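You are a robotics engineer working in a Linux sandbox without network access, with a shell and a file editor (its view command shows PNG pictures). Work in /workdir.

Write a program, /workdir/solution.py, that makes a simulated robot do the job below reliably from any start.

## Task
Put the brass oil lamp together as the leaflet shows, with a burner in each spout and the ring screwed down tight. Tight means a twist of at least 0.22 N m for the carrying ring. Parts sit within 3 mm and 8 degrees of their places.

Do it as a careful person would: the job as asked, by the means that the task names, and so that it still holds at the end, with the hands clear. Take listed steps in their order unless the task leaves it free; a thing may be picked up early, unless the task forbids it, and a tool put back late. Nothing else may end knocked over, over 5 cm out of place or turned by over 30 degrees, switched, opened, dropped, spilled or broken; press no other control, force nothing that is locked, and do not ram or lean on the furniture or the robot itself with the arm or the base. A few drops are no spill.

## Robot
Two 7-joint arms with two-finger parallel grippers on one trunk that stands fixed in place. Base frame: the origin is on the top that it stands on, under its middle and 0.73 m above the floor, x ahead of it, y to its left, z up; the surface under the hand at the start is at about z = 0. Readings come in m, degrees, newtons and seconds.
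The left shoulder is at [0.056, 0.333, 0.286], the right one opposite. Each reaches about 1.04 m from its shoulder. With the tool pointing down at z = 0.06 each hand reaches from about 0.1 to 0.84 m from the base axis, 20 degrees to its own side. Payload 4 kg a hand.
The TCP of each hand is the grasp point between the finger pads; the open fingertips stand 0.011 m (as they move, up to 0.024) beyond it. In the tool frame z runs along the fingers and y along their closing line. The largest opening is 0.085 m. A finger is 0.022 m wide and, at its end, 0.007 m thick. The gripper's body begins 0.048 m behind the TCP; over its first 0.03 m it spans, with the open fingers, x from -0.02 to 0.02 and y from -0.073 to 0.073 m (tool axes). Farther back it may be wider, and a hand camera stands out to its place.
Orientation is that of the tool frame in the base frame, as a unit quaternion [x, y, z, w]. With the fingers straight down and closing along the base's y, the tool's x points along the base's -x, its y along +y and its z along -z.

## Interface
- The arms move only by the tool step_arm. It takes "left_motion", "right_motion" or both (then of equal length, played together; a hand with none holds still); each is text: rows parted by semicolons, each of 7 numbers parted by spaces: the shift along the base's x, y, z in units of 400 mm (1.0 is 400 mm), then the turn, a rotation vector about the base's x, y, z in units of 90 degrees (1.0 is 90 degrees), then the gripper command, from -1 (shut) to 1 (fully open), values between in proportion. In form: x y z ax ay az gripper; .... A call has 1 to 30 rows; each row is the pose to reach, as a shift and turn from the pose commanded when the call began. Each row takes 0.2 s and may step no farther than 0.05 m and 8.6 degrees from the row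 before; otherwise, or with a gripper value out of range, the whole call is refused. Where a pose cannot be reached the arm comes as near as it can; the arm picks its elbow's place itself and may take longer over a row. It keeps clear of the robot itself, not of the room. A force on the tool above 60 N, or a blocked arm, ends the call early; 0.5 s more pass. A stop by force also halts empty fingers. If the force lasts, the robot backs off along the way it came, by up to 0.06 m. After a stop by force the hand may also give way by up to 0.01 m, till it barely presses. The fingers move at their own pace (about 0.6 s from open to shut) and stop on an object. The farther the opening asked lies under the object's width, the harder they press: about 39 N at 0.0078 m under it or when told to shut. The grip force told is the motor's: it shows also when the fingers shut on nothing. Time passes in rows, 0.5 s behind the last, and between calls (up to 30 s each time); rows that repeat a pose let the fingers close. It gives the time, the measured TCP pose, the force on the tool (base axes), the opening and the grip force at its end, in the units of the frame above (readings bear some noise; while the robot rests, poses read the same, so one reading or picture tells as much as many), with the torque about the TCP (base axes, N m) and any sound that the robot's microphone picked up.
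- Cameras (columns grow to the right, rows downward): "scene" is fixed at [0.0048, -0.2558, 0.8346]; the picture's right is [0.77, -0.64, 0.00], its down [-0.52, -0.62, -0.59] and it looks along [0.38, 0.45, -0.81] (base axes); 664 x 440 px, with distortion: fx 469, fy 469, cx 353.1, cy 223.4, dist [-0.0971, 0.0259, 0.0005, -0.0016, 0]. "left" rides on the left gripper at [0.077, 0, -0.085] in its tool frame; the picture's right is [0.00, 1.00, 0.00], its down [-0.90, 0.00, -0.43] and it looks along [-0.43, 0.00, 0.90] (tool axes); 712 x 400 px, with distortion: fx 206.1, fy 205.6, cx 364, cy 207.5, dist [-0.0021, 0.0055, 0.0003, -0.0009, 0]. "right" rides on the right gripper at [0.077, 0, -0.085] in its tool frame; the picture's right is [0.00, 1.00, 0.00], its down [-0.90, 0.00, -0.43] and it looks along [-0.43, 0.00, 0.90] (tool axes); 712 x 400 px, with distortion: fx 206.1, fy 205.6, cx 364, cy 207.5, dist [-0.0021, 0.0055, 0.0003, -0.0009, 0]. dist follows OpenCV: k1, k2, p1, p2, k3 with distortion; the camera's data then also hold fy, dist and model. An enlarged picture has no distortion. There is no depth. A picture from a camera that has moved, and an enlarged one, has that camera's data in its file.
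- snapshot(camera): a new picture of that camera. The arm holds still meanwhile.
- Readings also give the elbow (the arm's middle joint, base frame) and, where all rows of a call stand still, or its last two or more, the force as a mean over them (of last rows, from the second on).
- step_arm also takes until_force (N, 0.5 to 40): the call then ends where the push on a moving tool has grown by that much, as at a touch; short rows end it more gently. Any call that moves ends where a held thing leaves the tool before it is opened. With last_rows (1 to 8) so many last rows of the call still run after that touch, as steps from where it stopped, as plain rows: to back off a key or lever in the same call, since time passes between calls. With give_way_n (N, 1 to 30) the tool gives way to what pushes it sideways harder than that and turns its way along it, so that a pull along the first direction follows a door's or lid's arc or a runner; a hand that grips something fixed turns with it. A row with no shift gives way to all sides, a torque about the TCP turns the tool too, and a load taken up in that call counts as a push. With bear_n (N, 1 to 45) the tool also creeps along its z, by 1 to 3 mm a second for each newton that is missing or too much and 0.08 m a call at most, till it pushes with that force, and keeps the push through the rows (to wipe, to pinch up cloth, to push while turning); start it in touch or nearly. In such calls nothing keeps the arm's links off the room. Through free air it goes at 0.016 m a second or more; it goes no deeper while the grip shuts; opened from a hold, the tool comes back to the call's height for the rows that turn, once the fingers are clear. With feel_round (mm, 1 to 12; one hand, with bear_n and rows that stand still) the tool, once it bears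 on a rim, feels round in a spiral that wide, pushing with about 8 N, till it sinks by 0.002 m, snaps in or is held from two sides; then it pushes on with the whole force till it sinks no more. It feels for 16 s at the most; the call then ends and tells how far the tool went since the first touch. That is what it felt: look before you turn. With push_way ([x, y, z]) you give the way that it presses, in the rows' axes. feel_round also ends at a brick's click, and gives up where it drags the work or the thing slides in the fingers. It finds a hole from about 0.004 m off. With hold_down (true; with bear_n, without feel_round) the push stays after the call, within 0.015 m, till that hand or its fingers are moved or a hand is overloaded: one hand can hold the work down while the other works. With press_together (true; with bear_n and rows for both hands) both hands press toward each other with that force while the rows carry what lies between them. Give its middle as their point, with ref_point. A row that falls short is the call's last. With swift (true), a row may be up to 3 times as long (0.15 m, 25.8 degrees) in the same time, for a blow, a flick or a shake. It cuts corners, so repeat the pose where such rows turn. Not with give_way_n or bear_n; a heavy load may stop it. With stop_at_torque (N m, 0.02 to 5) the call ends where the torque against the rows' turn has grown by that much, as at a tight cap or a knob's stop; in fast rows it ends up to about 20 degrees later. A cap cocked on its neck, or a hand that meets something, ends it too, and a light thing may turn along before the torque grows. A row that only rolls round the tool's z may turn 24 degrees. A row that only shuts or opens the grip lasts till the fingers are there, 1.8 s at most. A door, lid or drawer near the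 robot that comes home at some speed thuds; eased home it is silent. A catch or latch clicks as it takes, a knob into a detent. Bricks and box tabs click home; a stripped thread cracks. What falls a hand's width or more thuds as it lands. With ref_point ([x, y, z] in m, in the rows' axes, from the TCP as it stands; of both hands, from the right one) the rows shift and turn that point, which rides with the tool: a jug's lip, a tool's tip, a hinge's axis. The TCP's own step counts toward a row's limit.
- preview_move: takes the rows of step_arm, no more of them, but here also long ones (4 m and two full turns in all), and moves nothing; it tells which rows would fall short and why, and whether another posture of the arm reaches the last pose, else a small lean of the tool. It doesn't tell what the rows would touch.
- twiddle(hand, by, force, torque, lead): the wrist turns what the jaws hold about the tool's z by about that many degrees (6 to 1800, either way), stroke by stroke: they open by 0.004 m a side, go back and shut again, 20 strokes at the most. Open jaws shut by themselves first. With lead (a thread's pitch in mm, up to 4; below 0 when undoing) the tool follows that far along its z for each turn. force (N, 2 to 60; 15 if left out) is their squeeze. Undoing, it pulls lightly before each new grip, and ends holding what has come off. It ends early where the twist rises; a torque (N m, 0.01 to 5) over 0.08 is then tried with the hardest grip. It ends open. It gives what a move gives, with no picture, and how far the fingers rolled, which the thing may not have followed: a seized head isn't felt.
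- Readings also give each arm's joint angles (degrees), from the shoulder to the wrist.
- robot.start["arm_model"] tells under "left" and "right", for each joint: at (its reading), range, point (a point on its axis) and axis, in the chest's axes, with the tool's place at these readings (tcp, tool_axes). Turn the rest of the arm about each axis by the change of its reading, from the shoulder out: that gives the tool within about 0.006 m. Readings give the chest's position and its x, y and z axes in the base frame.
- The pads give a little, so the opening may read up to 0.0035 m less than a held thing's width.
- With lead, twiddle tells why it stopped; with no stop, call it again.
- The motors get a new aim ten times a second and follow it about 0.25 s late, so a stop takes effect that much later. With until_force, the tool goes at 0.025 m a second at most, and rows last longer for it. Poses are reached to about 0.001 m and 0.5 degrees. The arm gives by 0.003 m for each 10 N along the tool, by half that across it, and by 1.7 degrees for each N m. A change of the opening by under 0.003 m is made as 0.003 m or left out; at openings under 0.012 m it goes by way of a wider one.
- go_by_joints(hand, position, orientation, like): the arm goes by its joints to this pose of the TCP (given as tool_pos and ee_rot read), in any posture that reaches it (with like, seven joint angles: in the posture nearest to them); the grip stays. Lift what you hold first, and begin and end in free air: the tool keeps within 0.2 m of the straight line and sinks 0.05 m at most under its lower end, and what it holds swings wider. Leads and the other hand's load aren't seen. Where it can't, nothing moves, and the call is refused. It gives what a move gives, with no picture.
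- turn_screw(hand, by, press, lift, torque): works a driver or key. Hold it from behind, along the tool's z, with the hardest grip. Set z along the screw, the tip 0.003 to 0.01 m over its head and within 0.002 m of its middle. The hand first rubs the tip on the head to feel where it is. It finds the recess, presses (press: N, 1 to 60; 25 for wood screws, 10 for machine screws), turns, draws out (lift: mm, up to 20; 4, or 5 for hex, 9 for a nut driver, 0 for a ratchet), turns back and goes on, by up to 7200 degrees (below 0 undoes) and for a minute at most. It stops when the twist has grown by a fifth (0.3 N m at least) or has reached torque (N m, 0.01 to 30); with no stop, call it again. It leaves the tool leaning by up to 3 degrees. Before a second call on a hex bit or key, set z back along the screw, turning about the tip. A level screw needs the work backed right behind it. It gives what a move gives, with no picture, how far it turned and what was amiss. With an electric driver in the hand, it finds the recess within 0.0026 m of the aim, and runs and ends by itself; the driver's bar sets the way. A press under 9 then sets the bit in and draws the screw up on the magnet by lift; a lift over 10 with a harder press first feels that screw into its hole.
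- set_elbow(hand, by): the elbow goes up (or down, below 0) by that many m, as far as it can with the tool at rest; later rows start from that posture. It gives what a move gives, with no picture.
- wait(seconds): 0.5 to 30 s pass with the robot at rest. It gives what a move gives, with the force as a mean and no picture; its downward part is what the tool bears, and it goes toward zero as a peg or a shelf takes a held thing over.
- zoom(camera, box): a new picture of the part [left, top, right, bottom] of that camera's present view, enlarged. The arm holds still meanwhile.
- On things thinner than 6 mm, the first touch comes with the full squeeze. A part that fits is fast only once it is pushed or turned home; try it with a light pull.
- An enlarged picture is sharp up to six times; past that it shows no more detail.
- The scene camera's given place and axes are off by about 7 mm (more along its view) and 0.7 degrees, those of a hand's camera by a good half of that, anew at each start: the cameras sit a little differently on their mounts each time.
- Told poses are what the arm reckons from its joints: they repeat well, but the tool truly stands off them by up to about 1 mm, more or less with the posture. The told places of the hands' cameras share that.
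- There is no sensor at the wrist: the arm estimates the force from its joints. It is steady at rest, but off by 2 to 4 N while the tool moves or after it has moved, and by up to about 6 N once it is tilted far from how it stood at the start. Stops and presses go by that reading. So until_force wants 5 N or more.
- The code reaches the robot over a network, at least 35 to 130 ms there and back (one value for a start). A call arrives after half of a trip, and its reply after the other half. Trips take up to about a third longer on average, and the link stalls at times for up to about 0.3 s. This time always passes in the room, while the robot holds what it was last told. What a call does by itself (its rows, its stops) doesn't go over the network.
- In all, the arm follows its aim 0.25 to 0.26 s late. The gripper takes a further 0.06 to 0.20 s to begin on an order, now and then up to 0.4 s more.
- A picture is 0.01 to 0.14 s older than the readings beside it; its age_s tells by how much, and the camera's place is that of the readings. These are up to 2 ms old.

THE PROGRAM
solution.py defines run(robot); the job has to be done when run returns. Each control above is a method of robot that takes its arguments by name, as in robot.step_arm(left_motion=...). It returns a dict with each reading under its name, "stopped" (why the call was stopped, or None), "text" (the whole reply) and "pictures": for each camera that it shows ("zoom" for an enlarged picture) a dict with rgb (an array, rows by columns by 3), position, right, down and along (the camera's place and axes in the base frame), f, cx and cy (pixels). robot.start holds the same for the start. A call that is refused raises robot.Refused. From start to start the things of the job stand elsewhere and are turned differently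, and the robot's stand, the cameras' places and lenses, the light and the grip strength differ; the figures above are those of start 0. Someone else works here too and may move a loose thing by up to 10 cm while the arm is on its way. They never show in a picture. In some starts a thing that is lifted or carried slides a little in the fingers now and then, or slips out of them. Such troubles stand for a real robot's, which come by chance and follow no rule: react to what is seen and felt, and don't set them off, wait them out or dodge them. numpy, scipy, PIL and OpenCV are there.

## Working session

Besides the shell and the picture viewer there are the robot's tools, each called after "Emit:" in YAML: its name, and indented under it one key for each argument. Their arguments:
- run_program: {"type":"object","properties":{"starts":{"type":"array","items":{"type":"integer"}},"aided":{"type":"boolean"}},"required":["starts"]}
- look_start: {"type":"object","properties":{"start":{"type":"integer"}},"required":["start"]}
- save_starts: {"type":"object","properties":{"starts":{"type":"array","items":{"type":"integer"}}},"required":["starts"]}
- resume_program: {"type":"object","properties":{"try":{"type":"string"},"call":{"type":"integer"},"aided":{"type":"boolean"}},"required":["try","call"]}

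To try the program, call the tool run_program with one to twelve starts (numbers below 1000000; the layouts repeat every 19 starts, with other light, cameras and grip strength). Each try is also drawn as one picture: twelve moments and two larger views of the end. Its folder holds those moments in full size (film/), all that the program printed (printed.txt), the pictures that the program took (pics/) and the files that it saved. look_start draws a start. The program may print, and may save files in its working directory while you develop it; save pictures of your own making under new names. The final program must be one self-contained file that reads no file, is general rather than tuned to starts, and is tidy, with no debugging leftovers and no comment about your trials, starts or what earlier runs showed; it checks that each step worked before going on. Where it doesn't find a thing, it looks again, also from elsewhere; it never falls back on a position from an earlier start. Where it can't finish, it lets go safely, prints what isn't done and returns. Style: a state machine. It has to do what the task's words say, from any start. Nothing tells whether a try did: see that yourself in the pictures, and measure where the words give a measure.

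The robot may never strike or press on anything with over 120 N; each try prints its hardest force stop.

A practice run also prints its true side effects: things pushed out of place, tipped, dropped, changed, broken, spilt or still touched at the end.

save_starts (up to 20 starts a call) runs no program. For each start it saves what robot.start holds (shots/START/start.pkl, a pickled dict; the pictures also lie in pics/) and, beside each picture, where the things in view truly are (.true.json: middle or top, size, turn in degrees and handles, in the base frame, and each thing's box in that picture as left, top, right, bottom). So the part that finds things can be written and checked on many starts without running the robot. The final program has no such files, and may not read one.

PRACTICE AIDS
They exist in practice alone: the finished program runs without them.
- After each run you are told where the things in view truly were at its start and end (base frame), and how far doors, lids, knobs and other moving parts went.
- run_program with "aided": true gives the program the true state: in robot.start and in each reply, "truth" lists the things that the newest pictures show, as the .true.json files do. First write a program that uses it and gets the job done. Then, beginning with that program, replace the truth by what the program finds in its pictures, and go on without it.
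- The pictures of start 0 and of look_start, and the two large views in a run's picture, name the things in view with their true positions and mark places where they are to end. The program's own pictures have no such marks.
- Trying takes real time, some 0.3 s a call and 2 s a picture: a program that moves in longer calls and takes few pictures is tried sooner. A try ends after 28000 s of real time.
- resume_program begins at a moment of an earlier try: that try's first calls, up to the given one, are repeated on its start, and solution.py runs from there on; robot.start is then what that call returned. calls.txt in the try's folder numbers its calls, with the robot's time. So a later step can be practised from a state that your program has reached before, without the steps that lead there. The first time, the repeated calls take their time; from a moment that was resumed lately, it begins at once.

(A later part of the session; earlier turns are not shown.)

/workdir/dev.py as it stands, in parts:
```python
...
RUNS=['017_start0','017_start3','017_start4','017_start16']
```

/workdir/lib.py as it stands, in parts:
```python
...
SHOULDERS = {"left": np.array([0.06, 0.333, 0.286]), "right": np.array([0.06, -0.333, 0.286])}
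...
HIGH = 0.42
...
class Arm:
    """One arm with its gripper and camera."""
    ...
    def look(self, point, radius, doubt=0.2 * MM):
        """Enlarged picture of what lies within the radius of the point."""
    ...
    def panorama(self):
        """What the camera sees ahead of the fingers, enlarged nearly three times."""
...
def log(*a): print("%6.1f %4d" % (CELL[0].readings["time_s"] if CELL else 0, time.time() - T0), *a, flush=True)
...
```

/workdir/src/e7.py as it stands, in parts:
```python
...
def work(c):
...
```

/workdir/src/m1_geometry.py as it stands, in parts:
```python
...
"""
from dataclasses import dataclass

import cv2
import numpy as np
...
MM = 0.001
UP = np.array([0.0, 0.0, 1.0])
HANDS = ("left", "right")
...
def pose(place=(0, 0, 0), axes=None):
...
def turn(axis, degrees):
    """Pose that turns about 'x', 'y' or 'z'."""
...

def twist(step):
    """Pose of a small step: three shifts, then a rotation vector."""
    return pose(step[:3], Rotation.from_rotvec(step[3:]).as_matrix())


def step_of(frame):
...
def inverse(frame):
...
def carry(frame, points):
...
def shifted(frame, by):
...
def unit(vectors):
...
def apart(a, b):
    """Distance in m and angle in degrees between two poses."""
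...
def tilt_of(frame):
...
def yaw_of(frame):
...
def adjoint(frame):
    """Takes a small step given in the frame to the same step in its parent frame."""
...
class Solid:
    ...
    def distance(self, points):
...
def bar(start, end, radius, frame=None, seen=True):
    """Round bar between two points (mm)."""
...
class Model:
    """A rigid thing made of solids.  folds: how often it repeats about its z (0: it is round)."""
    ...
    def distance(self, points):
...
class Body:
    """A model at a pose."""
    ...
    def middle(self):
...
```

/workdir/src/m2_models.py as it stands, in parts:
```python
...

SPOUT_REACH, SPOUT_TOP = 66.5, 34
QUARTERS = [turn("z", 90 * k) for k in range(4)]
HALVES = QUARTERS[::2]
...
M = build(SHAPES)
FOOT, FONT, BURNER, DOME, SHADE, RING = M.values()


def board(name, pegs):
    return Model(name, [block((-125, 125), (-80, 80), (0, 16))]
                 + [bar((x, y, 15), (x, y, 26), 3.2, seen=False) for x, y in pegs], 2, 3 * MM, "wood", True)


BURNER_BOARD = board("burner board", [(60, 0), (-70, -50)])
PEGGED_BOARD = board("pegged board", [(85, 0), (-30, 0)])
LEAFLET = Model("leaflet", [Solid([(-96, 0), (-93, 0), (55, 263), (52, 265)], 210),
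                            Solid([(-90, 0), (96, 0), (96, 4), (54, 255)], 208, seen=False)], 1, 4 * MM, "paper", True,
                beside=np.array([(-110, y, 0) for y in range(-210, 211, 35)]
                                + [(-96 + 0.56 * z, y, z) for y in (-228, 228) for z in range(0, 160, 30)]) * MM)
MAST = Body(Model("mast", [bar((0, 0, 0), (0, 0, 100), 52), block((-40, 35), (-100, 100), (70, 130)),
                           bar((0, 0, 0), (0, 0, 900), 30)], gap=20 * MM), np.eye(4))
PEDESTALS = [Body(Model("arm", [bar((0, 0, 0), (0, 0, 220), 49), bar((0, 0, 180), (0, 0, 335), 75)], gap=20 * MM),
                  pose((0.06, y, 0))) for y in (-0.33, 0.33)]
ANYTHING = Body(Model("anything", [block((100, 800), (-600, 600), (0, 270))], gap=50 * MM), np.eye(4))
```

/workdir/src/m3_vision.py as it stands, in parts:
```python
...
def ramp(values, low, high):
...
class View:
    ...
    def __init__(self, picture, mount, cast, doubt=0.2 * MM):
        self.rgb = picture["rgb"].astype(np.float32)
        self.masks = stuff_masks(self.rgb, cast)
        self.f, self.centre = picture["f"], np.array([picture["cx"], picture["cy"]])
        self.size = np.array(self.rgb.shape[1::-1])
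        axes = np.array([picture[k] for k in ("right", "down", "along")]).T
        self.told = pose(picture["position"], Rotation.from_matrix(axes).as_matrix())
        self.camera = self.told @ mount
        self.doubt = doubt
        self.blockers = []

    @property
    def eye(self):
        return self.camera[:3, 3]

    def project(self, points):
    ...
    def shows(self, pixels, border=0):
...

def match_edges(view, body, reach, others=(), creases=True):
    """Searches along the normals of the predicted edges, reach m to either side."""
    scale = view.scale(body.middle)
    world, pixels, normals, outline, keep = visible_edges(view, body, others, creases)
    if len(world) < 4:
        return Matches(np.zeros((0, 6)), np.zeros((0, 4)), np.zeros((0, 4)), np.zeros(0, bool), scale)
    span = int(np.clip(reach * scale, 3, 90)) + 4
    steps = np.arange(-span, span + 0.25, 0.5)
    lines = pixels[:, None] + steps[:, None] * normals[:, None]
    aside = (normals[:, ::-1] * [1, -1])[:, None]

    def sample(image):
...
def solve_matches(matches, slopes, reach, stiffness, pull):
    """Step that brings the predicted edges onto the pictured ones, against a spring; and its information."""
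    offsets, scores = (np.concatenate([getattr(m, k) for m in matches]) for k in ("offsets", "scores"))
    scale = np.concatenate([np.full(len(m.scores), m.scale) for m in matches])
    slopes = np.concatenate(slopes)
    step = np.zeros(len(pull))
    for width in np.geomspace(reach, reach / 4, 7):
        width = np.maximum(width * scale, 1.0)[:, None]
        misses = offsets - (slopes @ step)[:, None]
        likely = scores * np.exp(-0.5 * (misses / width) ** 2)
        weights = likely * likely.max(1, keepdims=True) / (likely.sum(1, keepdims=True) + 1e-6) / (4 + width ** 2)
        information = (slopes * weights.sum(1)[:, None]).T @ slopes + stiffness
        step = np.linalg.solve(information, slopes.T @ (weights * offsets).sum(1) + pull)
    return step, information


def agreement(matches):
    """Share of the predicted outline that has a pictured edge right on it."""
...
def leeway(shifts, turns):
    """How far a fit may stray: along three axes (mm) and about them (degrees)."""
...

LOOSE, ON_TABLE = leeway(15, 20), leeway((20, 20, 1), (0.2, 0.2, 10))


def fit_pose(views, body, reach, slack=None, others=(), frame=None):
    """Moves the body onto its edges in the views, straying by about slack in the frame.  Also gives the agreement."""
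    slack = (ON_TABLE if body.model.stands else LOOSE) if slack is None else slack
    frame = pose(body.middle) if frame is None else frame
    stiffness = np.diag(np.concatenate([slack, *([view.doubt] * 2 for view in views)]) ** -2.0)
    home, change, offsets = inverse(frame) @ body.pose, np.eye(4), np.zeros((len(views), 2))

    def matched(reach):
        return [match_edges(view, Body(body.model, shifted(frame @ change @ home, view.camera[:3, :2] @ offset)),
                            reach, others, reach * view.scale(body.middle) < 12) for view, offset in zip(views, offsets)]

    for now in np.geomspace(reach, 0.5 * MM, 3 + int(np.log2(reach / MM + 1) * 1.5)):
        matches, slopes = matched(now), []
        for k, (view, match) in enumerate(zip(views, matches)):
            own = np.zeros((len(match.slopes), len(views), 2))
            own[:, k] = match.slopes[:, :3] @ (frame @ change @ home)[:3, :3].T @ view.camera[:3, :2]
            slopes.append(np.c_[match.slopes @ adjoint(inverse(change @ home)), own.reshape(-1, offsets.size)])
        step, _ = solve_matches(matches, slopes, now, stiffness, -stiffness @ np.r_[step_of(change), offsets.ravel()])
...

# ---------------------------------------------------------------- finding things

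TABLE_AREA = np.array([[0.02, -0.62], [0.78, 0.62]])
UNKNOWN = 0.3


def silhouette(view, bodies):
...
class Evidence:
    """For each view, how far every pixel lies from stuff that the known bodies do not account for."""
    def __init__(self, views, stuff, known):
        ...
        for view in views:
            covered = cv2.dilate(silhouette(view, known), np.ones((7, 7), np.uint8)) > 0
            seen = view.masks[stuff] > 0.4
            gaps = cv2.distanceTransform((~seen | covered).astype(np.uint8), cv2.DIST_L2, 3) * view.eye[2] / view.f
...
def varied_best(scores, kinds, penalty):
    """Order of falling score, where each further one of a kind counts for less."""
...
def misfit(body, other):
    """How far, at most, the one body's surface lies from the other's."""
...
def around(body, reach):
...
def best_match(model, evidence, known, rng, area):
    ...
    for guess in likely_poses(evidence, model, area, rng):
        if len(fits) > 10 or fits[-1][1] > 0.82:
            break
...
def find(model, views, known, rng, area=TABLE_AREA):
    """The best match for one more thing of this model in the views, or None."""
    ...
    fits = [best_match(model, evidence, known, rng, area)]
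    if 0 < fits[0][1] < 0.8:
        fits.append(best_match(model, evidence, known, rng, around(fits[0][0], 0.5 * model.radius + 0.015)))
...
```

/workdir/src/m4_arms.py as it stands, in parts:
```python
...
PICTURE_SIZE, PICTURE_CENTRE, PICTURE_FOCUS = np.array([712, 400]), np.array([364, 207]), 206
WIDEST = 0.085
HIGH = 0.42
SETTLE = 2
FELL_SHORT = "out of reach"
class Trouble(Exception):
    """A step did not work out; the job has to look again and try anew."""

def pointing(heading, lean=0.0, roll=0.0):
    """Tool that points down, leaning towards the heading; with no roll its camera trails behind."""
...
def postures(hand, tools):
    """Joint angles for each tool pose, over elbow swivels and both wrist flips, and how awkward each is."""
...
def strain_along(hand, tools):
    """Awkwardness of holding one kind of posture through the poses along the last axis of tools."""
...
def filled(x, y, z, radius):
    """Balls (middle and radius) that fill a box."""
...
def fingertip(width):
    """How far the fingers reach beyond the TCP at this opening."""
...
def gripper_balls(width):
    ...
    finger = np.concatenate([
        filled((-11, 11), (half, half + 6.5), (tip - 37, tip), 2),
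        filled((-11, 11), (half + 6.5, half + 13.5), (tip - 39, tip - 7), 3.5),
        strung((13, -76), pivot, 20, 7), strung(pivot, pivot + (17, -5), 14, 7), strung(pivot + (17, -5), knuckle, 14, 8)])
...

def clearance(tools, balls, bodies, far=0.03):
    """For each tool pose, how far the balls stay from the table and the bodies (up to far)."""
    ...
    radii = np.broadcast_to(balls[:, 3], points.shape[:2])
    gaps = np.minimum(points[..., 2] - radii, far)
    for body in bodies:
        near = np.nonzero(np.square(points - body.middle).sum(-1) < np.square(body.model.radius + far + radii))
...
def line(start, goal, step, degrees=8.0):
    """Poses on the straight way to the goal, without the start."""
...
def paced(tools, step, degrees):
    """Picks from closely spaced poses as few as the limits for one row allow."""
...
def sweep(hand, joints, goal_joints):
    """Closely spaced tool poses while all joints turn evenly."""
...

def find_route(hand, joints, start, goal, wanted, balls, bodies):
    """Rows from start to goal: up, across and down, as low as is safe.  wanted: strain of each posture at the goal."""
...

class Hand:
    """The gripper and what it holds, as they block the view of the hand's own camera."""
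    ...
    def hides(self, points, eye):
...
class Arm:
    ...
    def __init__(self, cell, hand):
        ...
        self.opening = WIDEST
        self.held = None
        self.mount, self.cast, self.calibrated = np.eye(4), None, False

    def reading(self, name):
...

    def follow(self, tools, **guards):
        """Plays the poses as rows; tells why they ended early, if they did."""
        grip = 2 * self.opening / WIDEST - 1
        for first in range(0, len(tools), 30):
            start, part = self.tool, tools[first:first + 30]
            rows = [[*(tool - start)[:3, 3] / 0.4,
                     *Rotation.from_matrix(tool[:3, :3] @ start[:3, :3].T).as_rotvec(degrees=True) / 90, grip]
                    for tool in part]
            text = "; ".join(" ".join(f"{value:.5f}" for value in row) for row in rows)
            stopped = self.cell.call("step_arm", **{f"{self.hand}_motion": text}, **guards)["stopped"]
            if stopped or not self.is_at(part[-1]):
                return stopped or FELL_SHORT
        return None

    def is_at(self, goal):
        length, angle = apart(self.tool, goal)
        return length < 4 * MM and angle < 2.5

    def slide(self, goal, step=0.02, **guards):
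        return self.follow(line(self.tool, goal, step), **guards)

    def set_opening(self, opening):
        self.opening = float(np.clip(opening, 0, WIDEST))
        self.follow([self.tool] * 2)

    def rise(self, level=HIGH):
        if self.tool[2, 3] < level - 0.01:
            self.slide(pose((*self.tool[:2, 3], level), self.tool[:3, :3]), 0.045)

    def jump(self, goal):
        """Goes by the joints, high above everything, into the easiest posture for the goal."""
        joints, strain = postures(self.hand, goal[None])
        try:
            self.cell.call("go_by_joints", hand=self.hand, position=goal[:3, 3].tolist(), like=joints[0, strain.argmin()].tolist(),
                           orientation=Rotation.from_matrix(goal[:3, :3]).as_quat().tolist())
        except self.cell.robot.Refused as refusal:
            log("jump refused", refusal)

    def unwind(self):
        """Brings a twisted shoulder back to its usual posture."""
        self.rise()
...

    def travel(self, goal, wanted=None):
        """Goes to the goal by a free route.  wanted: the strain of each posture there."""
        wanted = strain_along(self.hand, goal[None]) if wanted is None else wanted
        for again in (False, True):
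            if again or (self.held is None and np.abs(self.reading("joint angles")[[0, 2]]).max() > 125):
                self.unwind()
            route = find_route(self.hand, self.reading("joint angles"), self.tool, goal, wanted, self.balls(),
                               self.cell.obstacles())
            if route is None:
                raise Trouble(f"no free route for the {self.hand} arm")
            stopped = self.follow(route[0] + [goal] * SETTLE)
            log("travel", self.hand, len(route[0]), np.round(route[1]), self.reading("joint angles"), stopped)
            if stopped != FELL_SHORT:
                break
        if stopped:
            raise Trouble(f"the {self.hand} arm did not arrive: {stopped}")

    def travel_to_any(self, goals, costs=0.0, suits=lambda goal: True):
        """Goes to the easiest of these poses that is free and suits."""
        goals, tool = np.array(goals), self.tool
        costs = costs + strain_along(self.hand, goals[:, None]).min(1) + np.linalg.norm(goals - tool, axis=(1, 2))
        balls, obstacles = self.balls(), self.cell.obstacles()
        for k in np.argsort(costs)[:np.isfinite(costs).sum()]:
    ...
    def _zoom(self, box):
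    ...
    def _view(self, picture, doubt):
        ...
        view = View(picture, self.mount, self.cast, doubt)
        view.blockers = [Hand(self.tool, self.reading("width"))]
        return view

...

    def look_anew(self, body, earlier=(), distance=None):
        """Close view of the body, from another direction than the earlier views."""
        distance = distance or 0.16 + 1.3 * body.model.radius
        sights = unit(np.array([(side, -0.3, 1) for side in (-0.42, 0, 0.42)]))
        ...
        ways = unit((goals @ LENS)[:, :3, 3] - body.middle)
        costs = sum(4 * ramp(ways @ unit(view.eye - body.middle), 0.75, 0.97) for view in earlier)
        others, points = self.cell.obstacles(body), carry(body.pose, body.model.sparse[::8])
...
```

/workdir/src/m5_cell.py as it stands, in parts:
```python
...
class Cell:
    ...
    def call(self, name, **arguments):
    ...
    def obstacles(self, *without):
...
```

```bash
cd /workdir && python3 - <<'E'
s=open('src/m3_vision.py').read()
a=s.index('def fit_pose(');b=s.index('# ---------------------------------------------------------------- finding things')
s=s[:a]+'''def fit_pose(views, body, reach, slack=None, others=(), frame=None, sway=None):
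    """Moves the body onto its edges in the views, straying by about slack in the frame.  Also gives the agreement.

    With sway, the views come from one camera, whose mount may be off by about so much and is corrected too.
    """
    slack = (ON_TABLE if body.model.stands else LOOSE) if slack is None else slack
    frame = pose(body.middle) if frame is None else frame
    doubts = np.repeat([view.doubt for view in views], 2)
    stiffness = np.diag(np.r_[slack, FIXED if sway is None else sway, doubts] ** -2.0)
    home, change, offsets = inverse(frame) @ body.pose, np.eye(4), np.zeros((len(views), 2))

    def matched(reach):
        return [match_edges(view, Body(body.model, shifted(frame @ change @ home, view.camera[:3, :2] @ offset)),
                            reach, others) for view, offset in zip(views, offsets)]

    for now in np.geomspace(reach, 0.5 * MM, 3 + int(np.log2(reach / MM + 1) * 1.5)):
        matches, slopes, back = matched(now), [], inverse(frame @ change @ home)
        for k, (view, match) in enumerate(zip(views, matches)):
            by_camera = match.slopes @ adjoint(back @ view.camera)
            own = np.zeros((len(by_camera), len(views), 2))
            own[:, k] = by_camera[:, :2]
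            slopes.append(np.c_[match.slopes @ adjoint(back @ frame), -by_camera, own.reshape(-1, offsets.size)])
        strayed = np.r_[step_of(change), step_of(views[0].mount) * (sway is not None), offsets.ravel()]
        step = solve_matches(matches, slopes, now, stiffness, -stiffness @ strayed)
        change, offsets = twist(step[:6]) @ change, offsets + step[12:].reshape(-1, 2)
        for view in views if sway is not None else ():
            view.remount(view.mount @ twist(step[6:12]))
    return Body(body.model, frame @ change @ home), agreement(matched(0.5 * MM))


def best_fit(views, guesses, reach, slack=None, others=(), frame=None):
    """Tries the guesses in turn until one fits well."""
    fits = []
    for guess in guesses:
        fits.append(fit_pose(views, guess, reach, slack, others, frame))
        if fits[-1][1] > SURE:
            break
    return max(fits, key=lambda fit: fit[1])


def is_missing(view, body, others):
    """Whether the view plainly shows something else where this brass body should be."""
    points = carry(body.pose, body.model.sparse)
    points = points[::1 + len(points) // 150]
    shown = view.shows(view.project(points), 4)
    for other in [*others, *view.blockers]:
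        shown[shown] = ~other.hides(points[shown], view.eye)
    if shown.mean() < 0.4:
        return False
    brass = cv2.dilate(view.masks["brass"], np.ones((5, 5), np.uint8))
    columns, rows = view.project(points[shown]).round().astype(int).T
    return (brass[rows, columns] > 0.4).mean() < 0.6


'''+s[b:]
s=s.replace('''LOOSE, ON_TABLE = leeway(15, 20), leeway((20, 20, 1), (0.2, 0.2, 10))''','''LOOSE, FIXED = leeway(15, 20), leeway(0.001, 0.0001)
ON_TABLE = leeway((20, 20, 1), (0.01, 0.01, 10))
FAIR, SURE = 0.6, 0.82''')
s=s.replace('''        self.camera = self.told @ mount
        self.doubt = doubt
        self.blockers = []
''','''        self.doubt = doubt
        self.blockers = []
        self.remount(mount)

    def remount(self, mount):
        self.mount, self.camera = mount, self.told @ mount
''')
s=s.replace('''def match_edges(view, body, reach, others=(), creases=True):
    """Searches along the normals of the predicted edges, reach m to either side."""
    scale = view.scale(body.middle)
''','''def match_edges(view, body, reach, others=()):
    """Searches along the normals of the predicted edges, reach m to either side."""
    scale = view.scale(body.middle)
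    creases = reach * scale < 12 or reach < 1.5 * MM
''')
s=s.replace("against a spring; and its information.","against a spring.").replace("    return step, information\n","    return step\n")
s=s.replace("fits[-1][1] > 0.82","fits[-1][1] > SURE").replace("if 0 < fits[0][1] < 0.8:","if 0 < fits[0][1] < SURE:")
s=s.replace('''            covered = cv2.dilate(silhouette(view, known), np.ones((7, 7), np.uint8)) > 0
''','''            carried = [blocker for blocker in view.blockers if isinstance(blocker, Body)]
            covered = cv2.dilate(silhouette(view, [*known, *carried]), np.ones((7, 7), np.uint8)) > 0
''')
s=s.replace("UNKNOWN = 0.3\n","")
open('src/m3_vision.py','w').write(s)

s=open('src/m4_arms.py').read()
s=s.replace('''        filled((-11, 11), (half, half + 6.5), (tip - 37, tip), 2),
''','''        filled((-11, 11), (half, half + 6.5), (tip - 37, tip), 3.25),
        [(x, half + y, tip - 1, 1) for x in (-10, -5, 0, 5, 10) for y in (1, 5.5)],
''')
a=s.index('def find_route(');b=s.index('class Hand:')
s=s[:a]+'''def find_route(hand, joints, start, goal, wanted, balls, bodies, shunned):
    """Rows up and across, and rows down to the goal, as low as is safe.

    wanted: the strain of each posture at the goal.  shunned: room that may be entered from above only.
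    """
    ends = clearance(np.array([start, goal]), balls, bodies, 6 * MM) - 1.5 * MM
    top = max(start[2, 3], goal[2, 3])
    for level in (None, *(top + np.arange(0, 0.37, 0.04))):
        first, last = (end if level is None else pose((*end[:2, 3], level), end[:3, :3]) for end in (start, goal))
        rise, fall = line(start, first, 8 * MM), line(last, goal, 8 * MM)
        if clearance(np.array([first, last]), balls, shunned).min() < 0:
            continue
        if any(clearance(leg, balls, bodies).min() < least for leg, least in zip((rise, fall), ends)):
            continue
        (leaving, arriving), _ = postures(hand, np.array([first, last]))
        leave = np.abs(leaving - joints)[:, 3:].sum(1) / 40 + np.minimum(strain_along(hand, rise[-1:]), 30)
        arrive = np.maximum(wanted, strain_along(hand, np.array([last, goal])))
        arrive = arrive + np.abs(arriving - leaving[leave.argmin()]).max(1) / 100
        if not np.isfinite(arrive.min()) or (level is not None and leave.min() > 30):
            continue
        across = sweep(hand, leaving[leave.argmin()], arriving[arrive.argmin()])
        away = np.min([np.linalg.norm(across[::3, :3, 3] - end[:3, 3], axis=1) for end in (first, last)], axis=0)
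        if ((clearance(across[::3], balls, bodies) > np.minimum(ends.min() + 0.3 * away, 0.025)).all()
                and clearance(across[::3], balls, shunned).min() > -0.01):
            return (paced(np.concatenate([[start], rise, across]), 0.047, 8.2),
                    list(line(last, goal, 0.04)) if last[2, 3] > goal[2, 3] + 0.02 else [])
    return None


'''+s[b:]
a=s.index('    def follow(');b=s.index('    def rise(')
s=s[:a]+'''    def follow(self, tools, **guards):
        """Plays the poses as rows; tells why they ended early, if they did."""
        grip = 2 * self.opening / WIDEST - 1
        for first in range(0, len(tools), 30):
            start, part = self.tool, tools[first:first + 30]
            rows = [[*(tool - start)[:3, 3] / 0.4,
                     *Rotation.from_matrix(tool[:3, :3] @ start[:3, :3].T).as_rotvec(degrees=True) / 90, grip]
                    for tool in part]
            text = "; ".join(" ".join(f"{value:.5f}" for value in row) for row in rows)
            stopped = self.cell.call("step_arm", **{f"{self.hand}_motion": text}, **guards)["stopped"]
            if stopped: log("   stopped:", stopped, self.tool[:3, 3] * 1e3, self.reading("contact_force"), self.reading("width"))
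            if self.held is not None and not self.still_holds():
                self.held = None
                raise Dropped(f"a part slipped out of the {self.hand} hand")
            if stopped or not self.is_at(part[-1]):
                return stopped or FELL_SHORT
        return None

    def still_holds(self):
        return self.reading("width") > 0.4 * self.held_width

    def is_at(self, goal):
        length, angle = apart(self.tool, goal)
        return length < 4 * MM and angle < 2.5

    def slide(self, goal, step=0.02, **guards):
        return self.follow(line(self.tool, goal, step), **guards)

    def move(self, goal, step=0.02):
        """Goes straight through free air and comes to rest."""
        stopped = self.follow([*line(self.tool, goal, step), *[goal] * SETTLE])
        if stopped:
            raise Trouble(f"the {self.hand} arm did not arrive: {stopped}")

    def home_in(self, goal):
        """Like move, to a fraction of a millimetre."""
        for _ in range(4):
            self.move(goal, 0.01)
            length, angle = apart(self.tool, goal)
            log("   home", "%.2f mm %.2f deg" % (length * 1e3, angle))
            if length < 0.35 * MM and angle < 0.25:
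                break

    def set_opening(self, opening):
        self.opening = float(np.clip(opening, 0, WIDEST))
        self.follow([self.tool] * 2)

'''+s[b:]
a=s.index('    def travel(');b=s.index('    def travel_to_any(')
s=s[:a]+'''    def travel(self, goal, wanted=None):
        """Goes to the goal by a free route and looks before it goes down.  wanted: the strain of each posture there."""
        wanted = strain_along(self.hand, goal[None]) if wanted is None else wanted
        for again in (False, True):
            if again or (self.held is None and np.abs(self.reading("joint angles")[[0, 2]]).max() > 125):
                self.unwind()
            route = find_route(self.hand, self.reading("joint angles"), self.tool, goal, wanted, self.balls(),
                               self.cell.obstacles(), self.cell.round_the_lamp())
            if route is None:
                raise Trouble(f"no free route for the {self.hand} arm")
            across, down = route
            stopped = self.follow(across + ([] if down else [goal] * SETTLE))
            if down and not stopped:
                self.cell.check_surroundings(self._view(self._zoom([0, 0, *PICTURE_SIZE]), 2 * MM), goal[:3, 3])
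                stopped = self.follow(down + [goal] * SETTLE)
            log("  travel", self.hand, len(across), len(down), self.reading("joint angles"), stopped)
            if stopped != FELL_SHORT:
                break
        if stopped:
            raise Trouble(f"the {self.hand} arm did not arrive: {stopped}")

'''+s[b:]
s=s.replace('''        view.blockers = [Hand(self.tool, self.reading("width"))]
''','''        view.blockers = [Hand(self.tool, self.reading("width"))] + ([self.load] if self.held else [])
''')
s=s.replace("        self.held = None\n        self.mount,","        self.held, self.held_width = None, 0.0\n        self.mount,")
s=s.replace('''def pointing(''','''class Dropped(Trouble):
    """The hand has lost what it held."""


def pointing(''')
s=s.replace("SETTLE = 2","SETTLE = 3")
s=s.replace("costs = sum(4 * ramp(ways @ unit(view.eye - body.middle), 0.75, 0.97) for view in earlier)","costs = sum(7 * ramp(ways @ unit(view.eye - body.middle), 0.75, 0.99) for view in earlier)")
s=s.replace("def look_anew(self, body, earlier=(), distance=None):","def look_anew(self, body, earlier=()):").replace("distance = distance or 0.16","distance = 0.16")
open('src/m4_arms.py','w').write(s)
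E
git init -q 2>/dev/null; git add src *.py *.md *.sh 2>/dev/null; git commit -qm wip 2>/dev/null; which git
mv src/m5_cell.py src/m6_cell.py
cat > src/m5_grips.py <<'E'


# ---------------------------------------------------------------- choosing a grip

PLAY = 7 * MM
RELEASE = 5 * MM
STAND_OFF = 0.07


@dataclass
class Hold:
    """A stretch of a part that the pads can squeeze (mm): its ends, the closing direction and the width.

    With straight, the fingers have to come along the part's axis.
    """
    start: tuple
    end: tuple
    across: tuple
    width: float
    cost: float = 0.0
    straight: bool = False

    def grips(self, tilt, flip, depth, side):
        """Tool poses in the part's frame, with the stretch's middle that deep between the pads and that far aside."""
        across = unit(np.array(self.across, float))
        down = np.array([1.0, 0.0, 0.0]) if across[2] else -UP
        frame = pose(np.add(self.start, self.end) * MM / 2, np.c_[np.cross(across, down), across, down])
        grips = frame @ turns("y", tilt) @ turns("z", 180 * flip)
        grips[:, :3, 3] += side[:, None] * grips[:, :3, 0] + (depth[:, None] - fingertip(self.width * MM)) * grips[:, :3, 2]
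        return grips

    def covered(self, grips):
        """Share of the stretch that lies well between the pads."""
        points = (np.linspace(self.start, self.end, 9) * MM - grips[:, None, :3, 3]) @ grips[:, :3, :3]
        depth = fingertip(self.width * MM) - points[..., 2]
        return ramp(np.minimum(np.minimum(depth, 0.037 - depth), 0.011 - np.abs(points[..., 0])), 0, 3 * MM).mean(1)


HOLDS = {
    FONT: [Hold((0, 0, 14), (0, 0, 31), (1, 1, 0), 52)],
    BURNER: [Hold((0, 0, 15), (0, 0, 26), (0, 1, 0), 16), Hold((0, 0, 17), (0, 0, 17), (0, 0, 1), 34, 3)],
    DOME: [Hold((0, 0, 20), (0, 0, 33), (0, 1, 0), 24), Hold((-6, 0, 20), (6, 0, 20), (0, 0, 1), 40, 3)],
    SHADE: [Hold((0, 0, 4), (0, 0, 24), (0, 1, 0), 26), Hold((63.6, 0, 27), (63.6, 0, 43), (1, 0, 0), 2, 2),
            Hold((0, -8, 12), (0, 8, 12), (0, 0, 1), 24, 3)],
    RING: [Hold((0, -4, 42), (0, 4, 42), (1, 0, 0), 42), Hold((0, -4, 31.5), (0, 4, 31.5), (0, 0, 1), 63, 3),
           Hold((0, 0, 38), (0, 0, 63), (0, 1, 0), 8, 3)],
}
SCREW_HOLD = Hold((0, 0, 46), (0, 0, 63), (0, 1, 0), 8, straight=True)


@dataclass
class Seat:
    """Where a part is to go.  entry: how far above that it first meets its guide.

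    folds: at how many turns about the vertical it may sit (0: at any).
    """
    pose: np.ndarray
    entry: float = 0.0
    folds: int = 0


@dataclass
class Plan:
    """How to move a part: by which hand and hold, the tool's pose on the part, and the part's pose at its seat."""
    cost: float
    hand: str
    hold: Hold
    grip: np.ndarray
    seat: Seat


def wary_balls(width):
    """The gripper, swollen the more the farther from its tips."""
    balls = gripper_balls(min(width, WIDEST))
    balls[:, 3] += 0.05 * (fingertip(min(width, WIDEST)) - balls[:, 2])
    return balls


class GripSearch:
    """Random search for a grip by one hold that suits both the part's present place and its seat.

    A candidate is a row of tilt, flip, depth, side, the spin at the part and the spin at the seat.
    """

    def __init__(self, part, hold, seat, others, hand_costs):
        self.part, self.hold, self.seat, self.hand_costs = part, hold, seat, hand_costs
        self.others = [body for body in others if body is not part]
        self.shut, self.open, self.released = (wary_balls(hold.width * MM + 2 * gap) for gap in (0, PLAY, RELEASE))
        self.near = wary_balls(hold.width * MM + 2 * RELEASE)

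    def poses(self, rows):
        """The grips, the tool at the part, and the part at its seat."""
        def spins(angles, folds):
            return turns("z", np.round(angles * folds / 360) * 360 / folds if folds else angles)

        bare = self.hold.grips(*rows[:, :4].T)
        grips = spins(rows[:, 4], self.part.model.folds) @ bare
        seats = pose(self.seat.pose[:3, 3]) @ spins(rows[:, 5], self.seat.folds) @ pose(axes=self.seat.pose[:3, :3])
        return bare, grips, self.part.pose @ grips, seats

    def rough_costs(self, rows):
        bare, grips, picks, seats = self.poses(rows)
        leans = np.degrees(np.arccos(np.clip([-picks[:, 2, 2], -(seats @ grips)[:, 2, 2]], -1, 1)))
        costs = 8 * (1 - self.hold.covered(bare)) ** 2 + 20 * ramp(self.hold.covered(bare), 0.35, 0)
        costs += (rows[:, 3] / 0.011) ** 2 + (np.square(leans / 60) + 30 * ramp(leans, 70, 100)).sum(0)
        costs += 1.5 * ramp(-(seats @ grips)[:, 2, 0], 0.3, 0.9)
        return costs + self.hold.cost

    def costs(self, rows):
        """Cost of each candidate, and the hand that suits it best."""
        _, grips, picks, seats = self.poses(rows)
        places = seats @ grips
        backs = [pose((0, 0, -back)) for back in (0, 0.025, 0.06)]
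        gaps = [np.min([clearance(picks @ back, self.open, [*self.others, self.part], 6 * MM) for back in backs]
                       + [clearance(picks, self.shut, self.others, 6 * MM),
                          clearance(grips, self.near, [Body(self.part.model, np.eye(4))], 6 * MM, table=False)], axis=0),
                np.min([clearance(places @ back, self.released, self.others, 6 * MM) for back in backs]
                       + [clearance(pose(UP * rise) @ places, self.shut, self.others, 6 * MM)
                          for rise in np.arange(0, self.seat.entry + 0.025, 0.025)], axis=0)]
        costs = self.rough_costs(rows) + sum(5 * ramp(gap, 5 * MM, 0) ** 2 + np.maximum(1 * MM - gap, 0) * 2e4 ** 0.9 for gap in gaps)
        ends = np.array([picks @ backs[1], pose(UP * self.seat.entry / 2) @ places])[:, :, None]
        strains = [np.minimum(strain_along(hand, ends).min(-1), 30).sum(0) + self.hand_costs[hand] for hand in HANDS]
        return costs + np.min(strains, axis=0), np.argmin(strains, axis=0), np.min(gaps, axis=0)

    def best(self, rng):
        free = np.array([0, 1, 1, 0, 1, 1]) if self.hold.straight else np.ones(6)
        rows = rng.uniform([-180, 0, 0.002, -0.01, 0, 0], [180, 2, 0.025, 0.01, 360, 360], (6000, 6)) * free
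        rows[:, 1] //= 1

        def kinds(rows):
            return np.c_[rows[:, 0] // 30, rows[:, 1], rows[:, 4] // 90]

        rows = rows[varied_best(-self.rough_costs(rows), kinds(rows), 1.5)[:240]]
        costs = self.costs(rows)[0]
        for keep, spread in zip((30, 24, 18, 12, 8, 6, 4), np.geomspace(1, 0.25, 7)):
            order = varied_best(-costs, kinds(rows), 2)[:keep]
            young = np.repeat(rows[order], 6, axis=0)
            young += (rng.normal(size=young.shape) * (rng.random(young.shape) < 0.6)
                      * spread * free * [10, 0, 3 * MM, 3 * MM, 25, 50])
            rows, costs = np.concatenate([rows[order], young]), np.r_[costs[order], self.costs(young)[0]]
        row = rows[[costs.argmin()]]
        (cost,), (hand,), (gap,) = self.costs(row)
        _, (grip,), _, (seat,) = self.poses(row)
        log("   grip", self.part.model.name, self.hold.width, "cost %.1f" % cost, HANDS[hand], "gap %.1f" % (gap * 1e3), row[0] * [1, 1, 1e3, 1e3, 1, 1], "cover %.2f" % self.hold.covered(self.poses(row)[0])[0])
        return Plan(cost if gap > 0.5 * MM else np.inf, HANDS[hand], self.hold, grip, Seat(seat, self.seat.entry, self.seat.folds))


def plan_move(part, holds, seats, others, hand_costs, rng):
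    """The cheapest way to bring the part to one of the seats, or None if there is no sound one."""
    best = None
    for hold in holds:
        for seat in seats:
            if best is None or best.cost > hold.cost + 8:
                plan = GripSearch(part, hold, seat, others, hand_costs).best(rng)
                best = plan if plan.cost < (best.cost if best else 22) else best
    return best
E
python3 - <<'E'
s=open('/workdir/src/m1_geometry.py').read()
s=s.replace('''def twist(step):''','''def turns(axis, degrees):
    """Like turn, for many angles."""
    out = np.tile(np.eye(4), (len(degrees), 1, 1))
    out[:, :3, :3] = Rotation.from_euler(axis, np.reshape(degrees, (-1, 1)), degrees=True).as_matrix()
    return out


def twist(step):''')
open('/workdir/src/m1_geometry.py','w').write(s)
s=open('/workdir/src/m4_arms.py').read()
s=s.replace("def clearance(tools, balls, bodies, far=0.03):","def clearance(tools, balls, bodies, far=0.03, table=True):").replace("    gaps = np.minimum(points[..., 2] - radii, far)\n","    gaps = np.minimum(points[..., 2] - radii, far) if table else np.full(radii.shape, far)\n")
open('/workdir/src/m4_arms.py','w').write(s)
E
./build.sh; cat build.sh; cat tsearch.py
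```

```text
#!/bin/sh
cd /workdir; cat src/m[0-9]_*.py > lib.py
from dev import *
import lib,time,sys
lib.DEBUG='-v' in sys.argv
ALL=dict(NAMES,**{'lamp leaflet':'leaflet','burner board':'board','pegged board':'board'})
for r in [a for a in sys.argv[1:] if a[0]!='-']:
    V=load(r);mounts,casts=calibrated(V,M);T=pickle.load(open('shots/%d/start.pkl'%(int(r.split('start')[1])%19),'rb'))
    tr={}
    for v in V[::-1]:
        for t in v['truth'] or []: tr[(t['name'],round(t['centre'][0]*50),round(t['centre'][1]*50))]=t
    vs=views_of([v for v in V if v['name']=='pano'][:4],mounts,casts,1.2*MM);known=[];rng=np.random.default_rng(0);t0=time.time();print(r,end=': ')
    for m in [FOOT,LEAFLET,BURNER_BOARD,PEGGED_BOARD]+KIT:
        b=find(m,vs,[k for k in known if k.model.stuff!='wood' or m.stuff=='wood'],rng)
        if b is None: print(m.name,'NONE',end='; ');continue
        known.append(b);c=[t for t in tr.values() if ALL.get(t['name'],'?') in m.name]
        t=min(c,key=lambda t:np.linalg.norm(t['centre']-b.middle));e=np.linalg.norm(t['centre']-b.middle)*1e3;d=abs(t['tilt']-tilt_of(b.pose))
        print(m.name[:6],'%.0f/%.0f%s'%(e,d,'!!' if e>6 or d>10 else ''),end='; ')
    print('%.0fs'%(time.time()-t0))which: no git in (/usr/local/sbin:/usr/local/bin:/usr/sbin:/usr/bin:/sbin:/bin)
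```

```bash
cd /workdir && cat > src/m6_cell.py <<'E'


# ---------------------------------------------------------------- the work place

LEAFLET_ORDER = [FONT, BURNER, BURNER, BURNER, BURNER, DOME, SHADE, RING]
SEARCH_ORDER = [FONT, SHADE, DOME, RING, BURNER]
STATIONS = np.array([(0.33, 0.33), (0.39, 0.11)])
SEAT_SLACK = leeway((1, 1, 1), (0.3, 0.3, 8))


class Cell:
    """The robot, and all that is known to stand on the table."""

    def __init__(self, robot):
        self.robot, self.readings = robot, dict(robot.start)
        self.arms = {hand: Arm(self, hand) for hand in HANDS}
        self.active = None
        self.rng = np.random.default_rng(0)
        self.surveys = 0
        self.furniture = []
        self.foot = None
        self.mounted = []
        self.loose = []

    def call(self, name, **arguments):
        self.readings.update(getattr(self.robot, name)(**arguments))
        return self.readings

    def lamp(self):
        return [self.foot, *self.mounted] if self.foot else []

    def on_lamp(self, model):
        return [body for body in self.mounted if body.model is model]

    def unmounted(self):
        return LEAFLET_ORDER[len(self.mounted):]

    def obstacles(self, *without):
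        bodies = [MAST, *PEDESTALS, *(self.furniture or [ANYTHING]), *self.lamp(), *self.loose]
        return [body for body in bodies if body not in without]

    def round_the_lamp(self):
        """The room where the lamp might stand if someone has pushed it."""
        top = 0.276 if self.on_lamp(RING) else 0.236 if self.on_lamp(SHADE) else 0.226
        return [Body(ROOM, pose((*self.foot.pose[:2, 3], top)))] if self.foot else []

    def seats(self, model):
        """The free places on the lamp for such a part."""
        height, entry = STACK[model]
        if model is BURNER:
            spouts = [self.mounted[0].pose @ quarter @ pose((SPOUT_REACH, 0, height)) for quarter in QUARTERS]
            return [Seat(spout, entry) for spout in spouts
                    if all(apart(spout, burner.pose)[0] > 0.02 for burner in self.on_lamp(BURNER))]
        axes = self.mounted[0].pose[:3, :3] if model is SHADE else None
        return [Seat(pose(self.foot.pose[:3, 3] + UP * height, axes), entry, 4 if model is SHADE else 0)]

    def free_spots(self, part):
        """Places on the bare table with room around them, the handiest first."""
        spots = np.array([(x, y, 0.01) for x in np.arange(0.16, 0.5, 0.02) for y in np.arange(-0.56, 0.57, 0.02)])
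        room = np.min([body.distance(spots) for body in self.obstacles(part)], axis=0) - part.model.radius
        reach = np.min([np.abs(np.linalg.norm((spots - shoulder)[:, :2], axis=1) - 0.37) for shoulder in SHOULDERS.values()], axis=0)
        scores = np.minimum(room, 0.06) - 0.3 * reach - 0.03 * np.linalg.norm(spots - part.middle, axis=1)
        order = varied_best(scores, (spots / 0.15).round(), 0.03)
        return [spots[k] * (1, 1, 0) for k in order if room[k] > 0.015][:4]

    # ---- sharing the table between the arms

    def park(self, arm):
        arm.travel(shifted(pointing(180 + 45 * arm.side), (0.3, 0.62 * arm.side, 0.38)))

    def park_both(self):
        for arm in self.arms.values():
            arm.rise(0.38)
        for arm in sorted(self.arms.values(), key=lambda arm: -abs(arm.tool[1, 3])):
            self.park(arm)
        self.active = None

    def use(self, hand):
        """One arm works at a time; the other waits beside the table."""
        arm = self.arms[hand]
        if self.active not in (None, arm):
            self.park(self.active)
        self.active = arm
        return arm

    def use_for(self, body):
        """The arm on the body's side; in the middle, the one that is at work."""
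        side = body.middle[1] + (0.07 * self.active.side if self.active else 0)
        return self.use("left" if side > 0 else "right")

    # ---- keeping track of things

    def check_surroundings(self, view, spot):
        for body in self.lamp()[:2] + [body for body in self.loose if np.linalg.norm((body.middle - spot)[:2]) < 0.2]:
            if is_missing(view, body, self.obstacles(body)):
                raise Trouble(f"the {body.model.name} has been moved")

    def follow(self, body, views, slack=None):
        """Refines the body's pose with the views, of which the last is new."""
        others = self.obstacles(body)
        seen, agrees = fit_pose(views[-1:], body, 3 * MM, leeway(2, 2) if slack is None else slack, others)
        if agrees < FAIR:
            log("   lost", body.model.name, agrees)
            raise Trouble(f"the {body.model.name} is not where it was")
        new, both = fit_pose(views, seen, 2 * MM, slack, others)
        log("   follow", body.model.name, "%.2f %.2f" % (agrees, both), (new.middle - body.middle) * 1e3, "%.1f deg" % apart(new.pose, body.pose)[1])
        change = new.pose @ inverse(body.pose)
        for moved in self.lamp() if body in self.lamp() else [body]:
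            moved.pose = change @ moved.pose
        return change

    def close_views(self, arm, body, count, earlier=()):
        views = list(earlier)
        for _ in range(count):
            views.append(arm.look_anew(body, views))
        return views

    def inspect(self, part):
        """Measures a loose part closely from several sides, and gives the views."""
        arm, views = self.use_for(part), []
        others = self.obstacles(part)
        for count, enough in ((2, SURE), (1, FAIR)):
            views = self.close_views(arm, part, count, views)
            fits = [fit_pose(views, part, 4 * MM, others=others)]
            if fits[0][1] < SURE:
                brass = [body for body in others if body.model.stuff == "brass" and body.model in STACK or body is self.foot]
                fits.append(best_match(part.model, Evidence(views, "brass", brass), others, self.rng, around(part, 0.05)))
            body, agrees = max(fits, key=lambda fit: fit[1])
            log("inspect", part.model.name, [round(f[1], 2) for f in fits], body and (body.middle * 1e3), body and round(tilt_of(body.pose), 1))
            if agrees > 0.45:
                part.pose = body.pose
            if agrees > enough:
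                return views
        self.loose.remove(part)
        raise Trouble(f"the {part.model.name} is not where it was")

    def calibrate(self, arm):
        """Looks at the foot from all round, which tells how the hand's camera sits."""
        views = self.close_views(arm, self.foot, 6)
        for view in views:
            view.doubt = 0.2 * MM
        foot, agrees = fit_pose(views, self.foot, 12 * MM, ON_TABLE, self.mounted, sway=leeway(6, 0.5))
        log("calibrate", arm.hand, fmt(views[0].mount), foot.pose[:3, 3] * 1e3, agrees)
        if agrees < SURE:
            raise Trouble("the foot is not where it was")
        arm.mount, arm.calibrated, self.foot.pose = views[0].mount, True, foot.pose

    def find_foot(self, views):
        if self.foot:
            foot, agrees = fit_pose(views, self.foot, 3 * MM, others=self.mounted)
            if agrees > FAIR:
                return
        foot = find(FOOT, views, [], self.rng)
        if foot is None:
            raise Trouble("the foot is not to be seen")
        for body in self.mounted:
            body.pose = shifted(body.pose, (foot.pose - self.foot.pose)[:3, 3])
        self.foot = foot

    def find_furniture(self, views):
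        if self.furniture and all(fit_pose(views, body, 3 * MM, others=self.obstacles(body))[1] > 0.5 for body in self.furniture):
            return
        found = []
        for model in (LEAFLET, BURNER_BOARD, PEGGED_BOARD):
            body = find(model, views, found + (self.lamp() if model is LEAFLET else []), self.rng)
            if body is None:
                raise Trouble(f"the {model.name} is not to be seen")
            found.append(body)
        facing = [board.pose @ turn("z", 0 if board.pose[:3, 0] @ found[0].pose[:3, 0] > 0 else 180) for board in found[1:]]
        facing.sort(key=lambda frame: frame[:3, 3] @ found[0].pose[:3, 1])
        self.furniture = [found[0], Body(BURNER_BOARD, facing[0]), Body(PEGGED_BOARD, facing[1])]

    def find_loose(self, views):
        """Keeps the loose parts that are still in place and searches for the rest."""
        fits = [fit_pose(views, body, 2 * MM, leeway(2, 3), self.obstacles(body)) for body in self.loose]
        self.loose = [body for body, (_, agrees) in zip(self.loose, fits) if agrees > 0.7]
        held = [arm.held for arm in self.arms.values() if arm.held]
        for model in SEARCH_ORDER:
            for _ in range(self.unmounted().count(model) - sum(body.model is model for body in self.loose + held)):
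                body = find(model, views, [self.furniture[0], *self.lamp(), *self.loose], self.rng)
                log("found", model.name, body and (body.middle * 1e3), body and round(tilt_of(body.pose)))
                self.loose += [body] if body else []

    def read_lamp(self, arm):
        """Sees which parts sit on the foot, in the leaflet's order."""
        before, views = self.mounted, self.close_views(arm, self.foot, 3)
        self.follow(self.foot, views, ON_TABLE)
        self.mounted = []
        for model in dict.fromkeys(LEAFLET_ORDER):
            if model is not self.unmounted()[0]:
                break
            for seat in self.seats(model):
                known = [body for body in before if body.model is model]
                others = self.lamp() + [body for body in before if body.model is not model and body.model in self.unmounted()]
                spins = np.arange(0, 360 / model.folds, 12) if model.folds else [0]
                rises = np.arange(0, seat.entry + MM, 4 * MM) if model is RING else [0]
                guesses = [Body(model, shifted(seat.pose, UP * rise) @ turn("z", spin)) for rise in rises for spin in spins]
                body, agrees = best_fit(views, (known if model.folds else []) + guesses, 4 * MM, SEAT_SLACK, others)
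                log("   on lamp?", model.name, "%.2f" % agrees, body.pose[:3, 3] * 1e3, "%.0f" % yaw_of(body.pose))
                if agrees > (0.45 if len(known) > len(self.on_lamp(model)) else 0.7):
                    self.mounted.append(body)

    def survey(self, lamp_changed):
        """Looks over the whole table with both hands, each time from somewhat other places."""
        stations = STATIONS + self.rng.uniform(-1, 1, STATIONS.shape) * min(0.03 * self.surveys, 0.07)
        self.surveys += 1
        views = []
        for arm in sorted(self.arms.values(), key=lambda arm: arm is not self.active):
            self.use(arm.hand).rise()
            own = []
            for x, y in stations:
                arm.travel(shifted(pointing(180), (x, y * arm.side, HIGH)))
                own.append(arm.panorama())
            views += own
            self.find_foot(views)
            if not arm.calibrated:
                self.calibrate(arm)
                for view in own:
                    view.remount(arm.mount)
        self.find_furniture(views)
        if lamp_changed:
            self.read_lamp(self.active)
        self.find_loose(views)
E
cat > src/m7_job.py <<'E'


# ---------------------------------------------------------------- the job

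TOUCH = 7.0
HOVER = 0.025
MOST_TROUBLES = 14
IN_HAND = leeway((4, 0.5, 4), (2, 10, 2))


class State(Enum):
    CLEAR, SURVEY, CHOOSE, PLAN, PICK, AIM, INSERT, RELEASE, SCREW, CHECK, RECOVER, GIVE_UP, DONE = range(13)


class Job:
    """The state machine.  Each state is the method of its name, which gives the next state or raises Trouble."""

    def __init__(self, robot):
        self.cell = Cell(robot)
        self.arm = self.part = self.move = None
        self.views = []
        self.onto_lamp = self.lamp_touched = self.tight = False
        self.troubles = []

    def run(self, state=State.CLEAR):
        while state is not State.DONE:
            TAG[0] = state.name; log("==", state.name); checkpoint(self, state)
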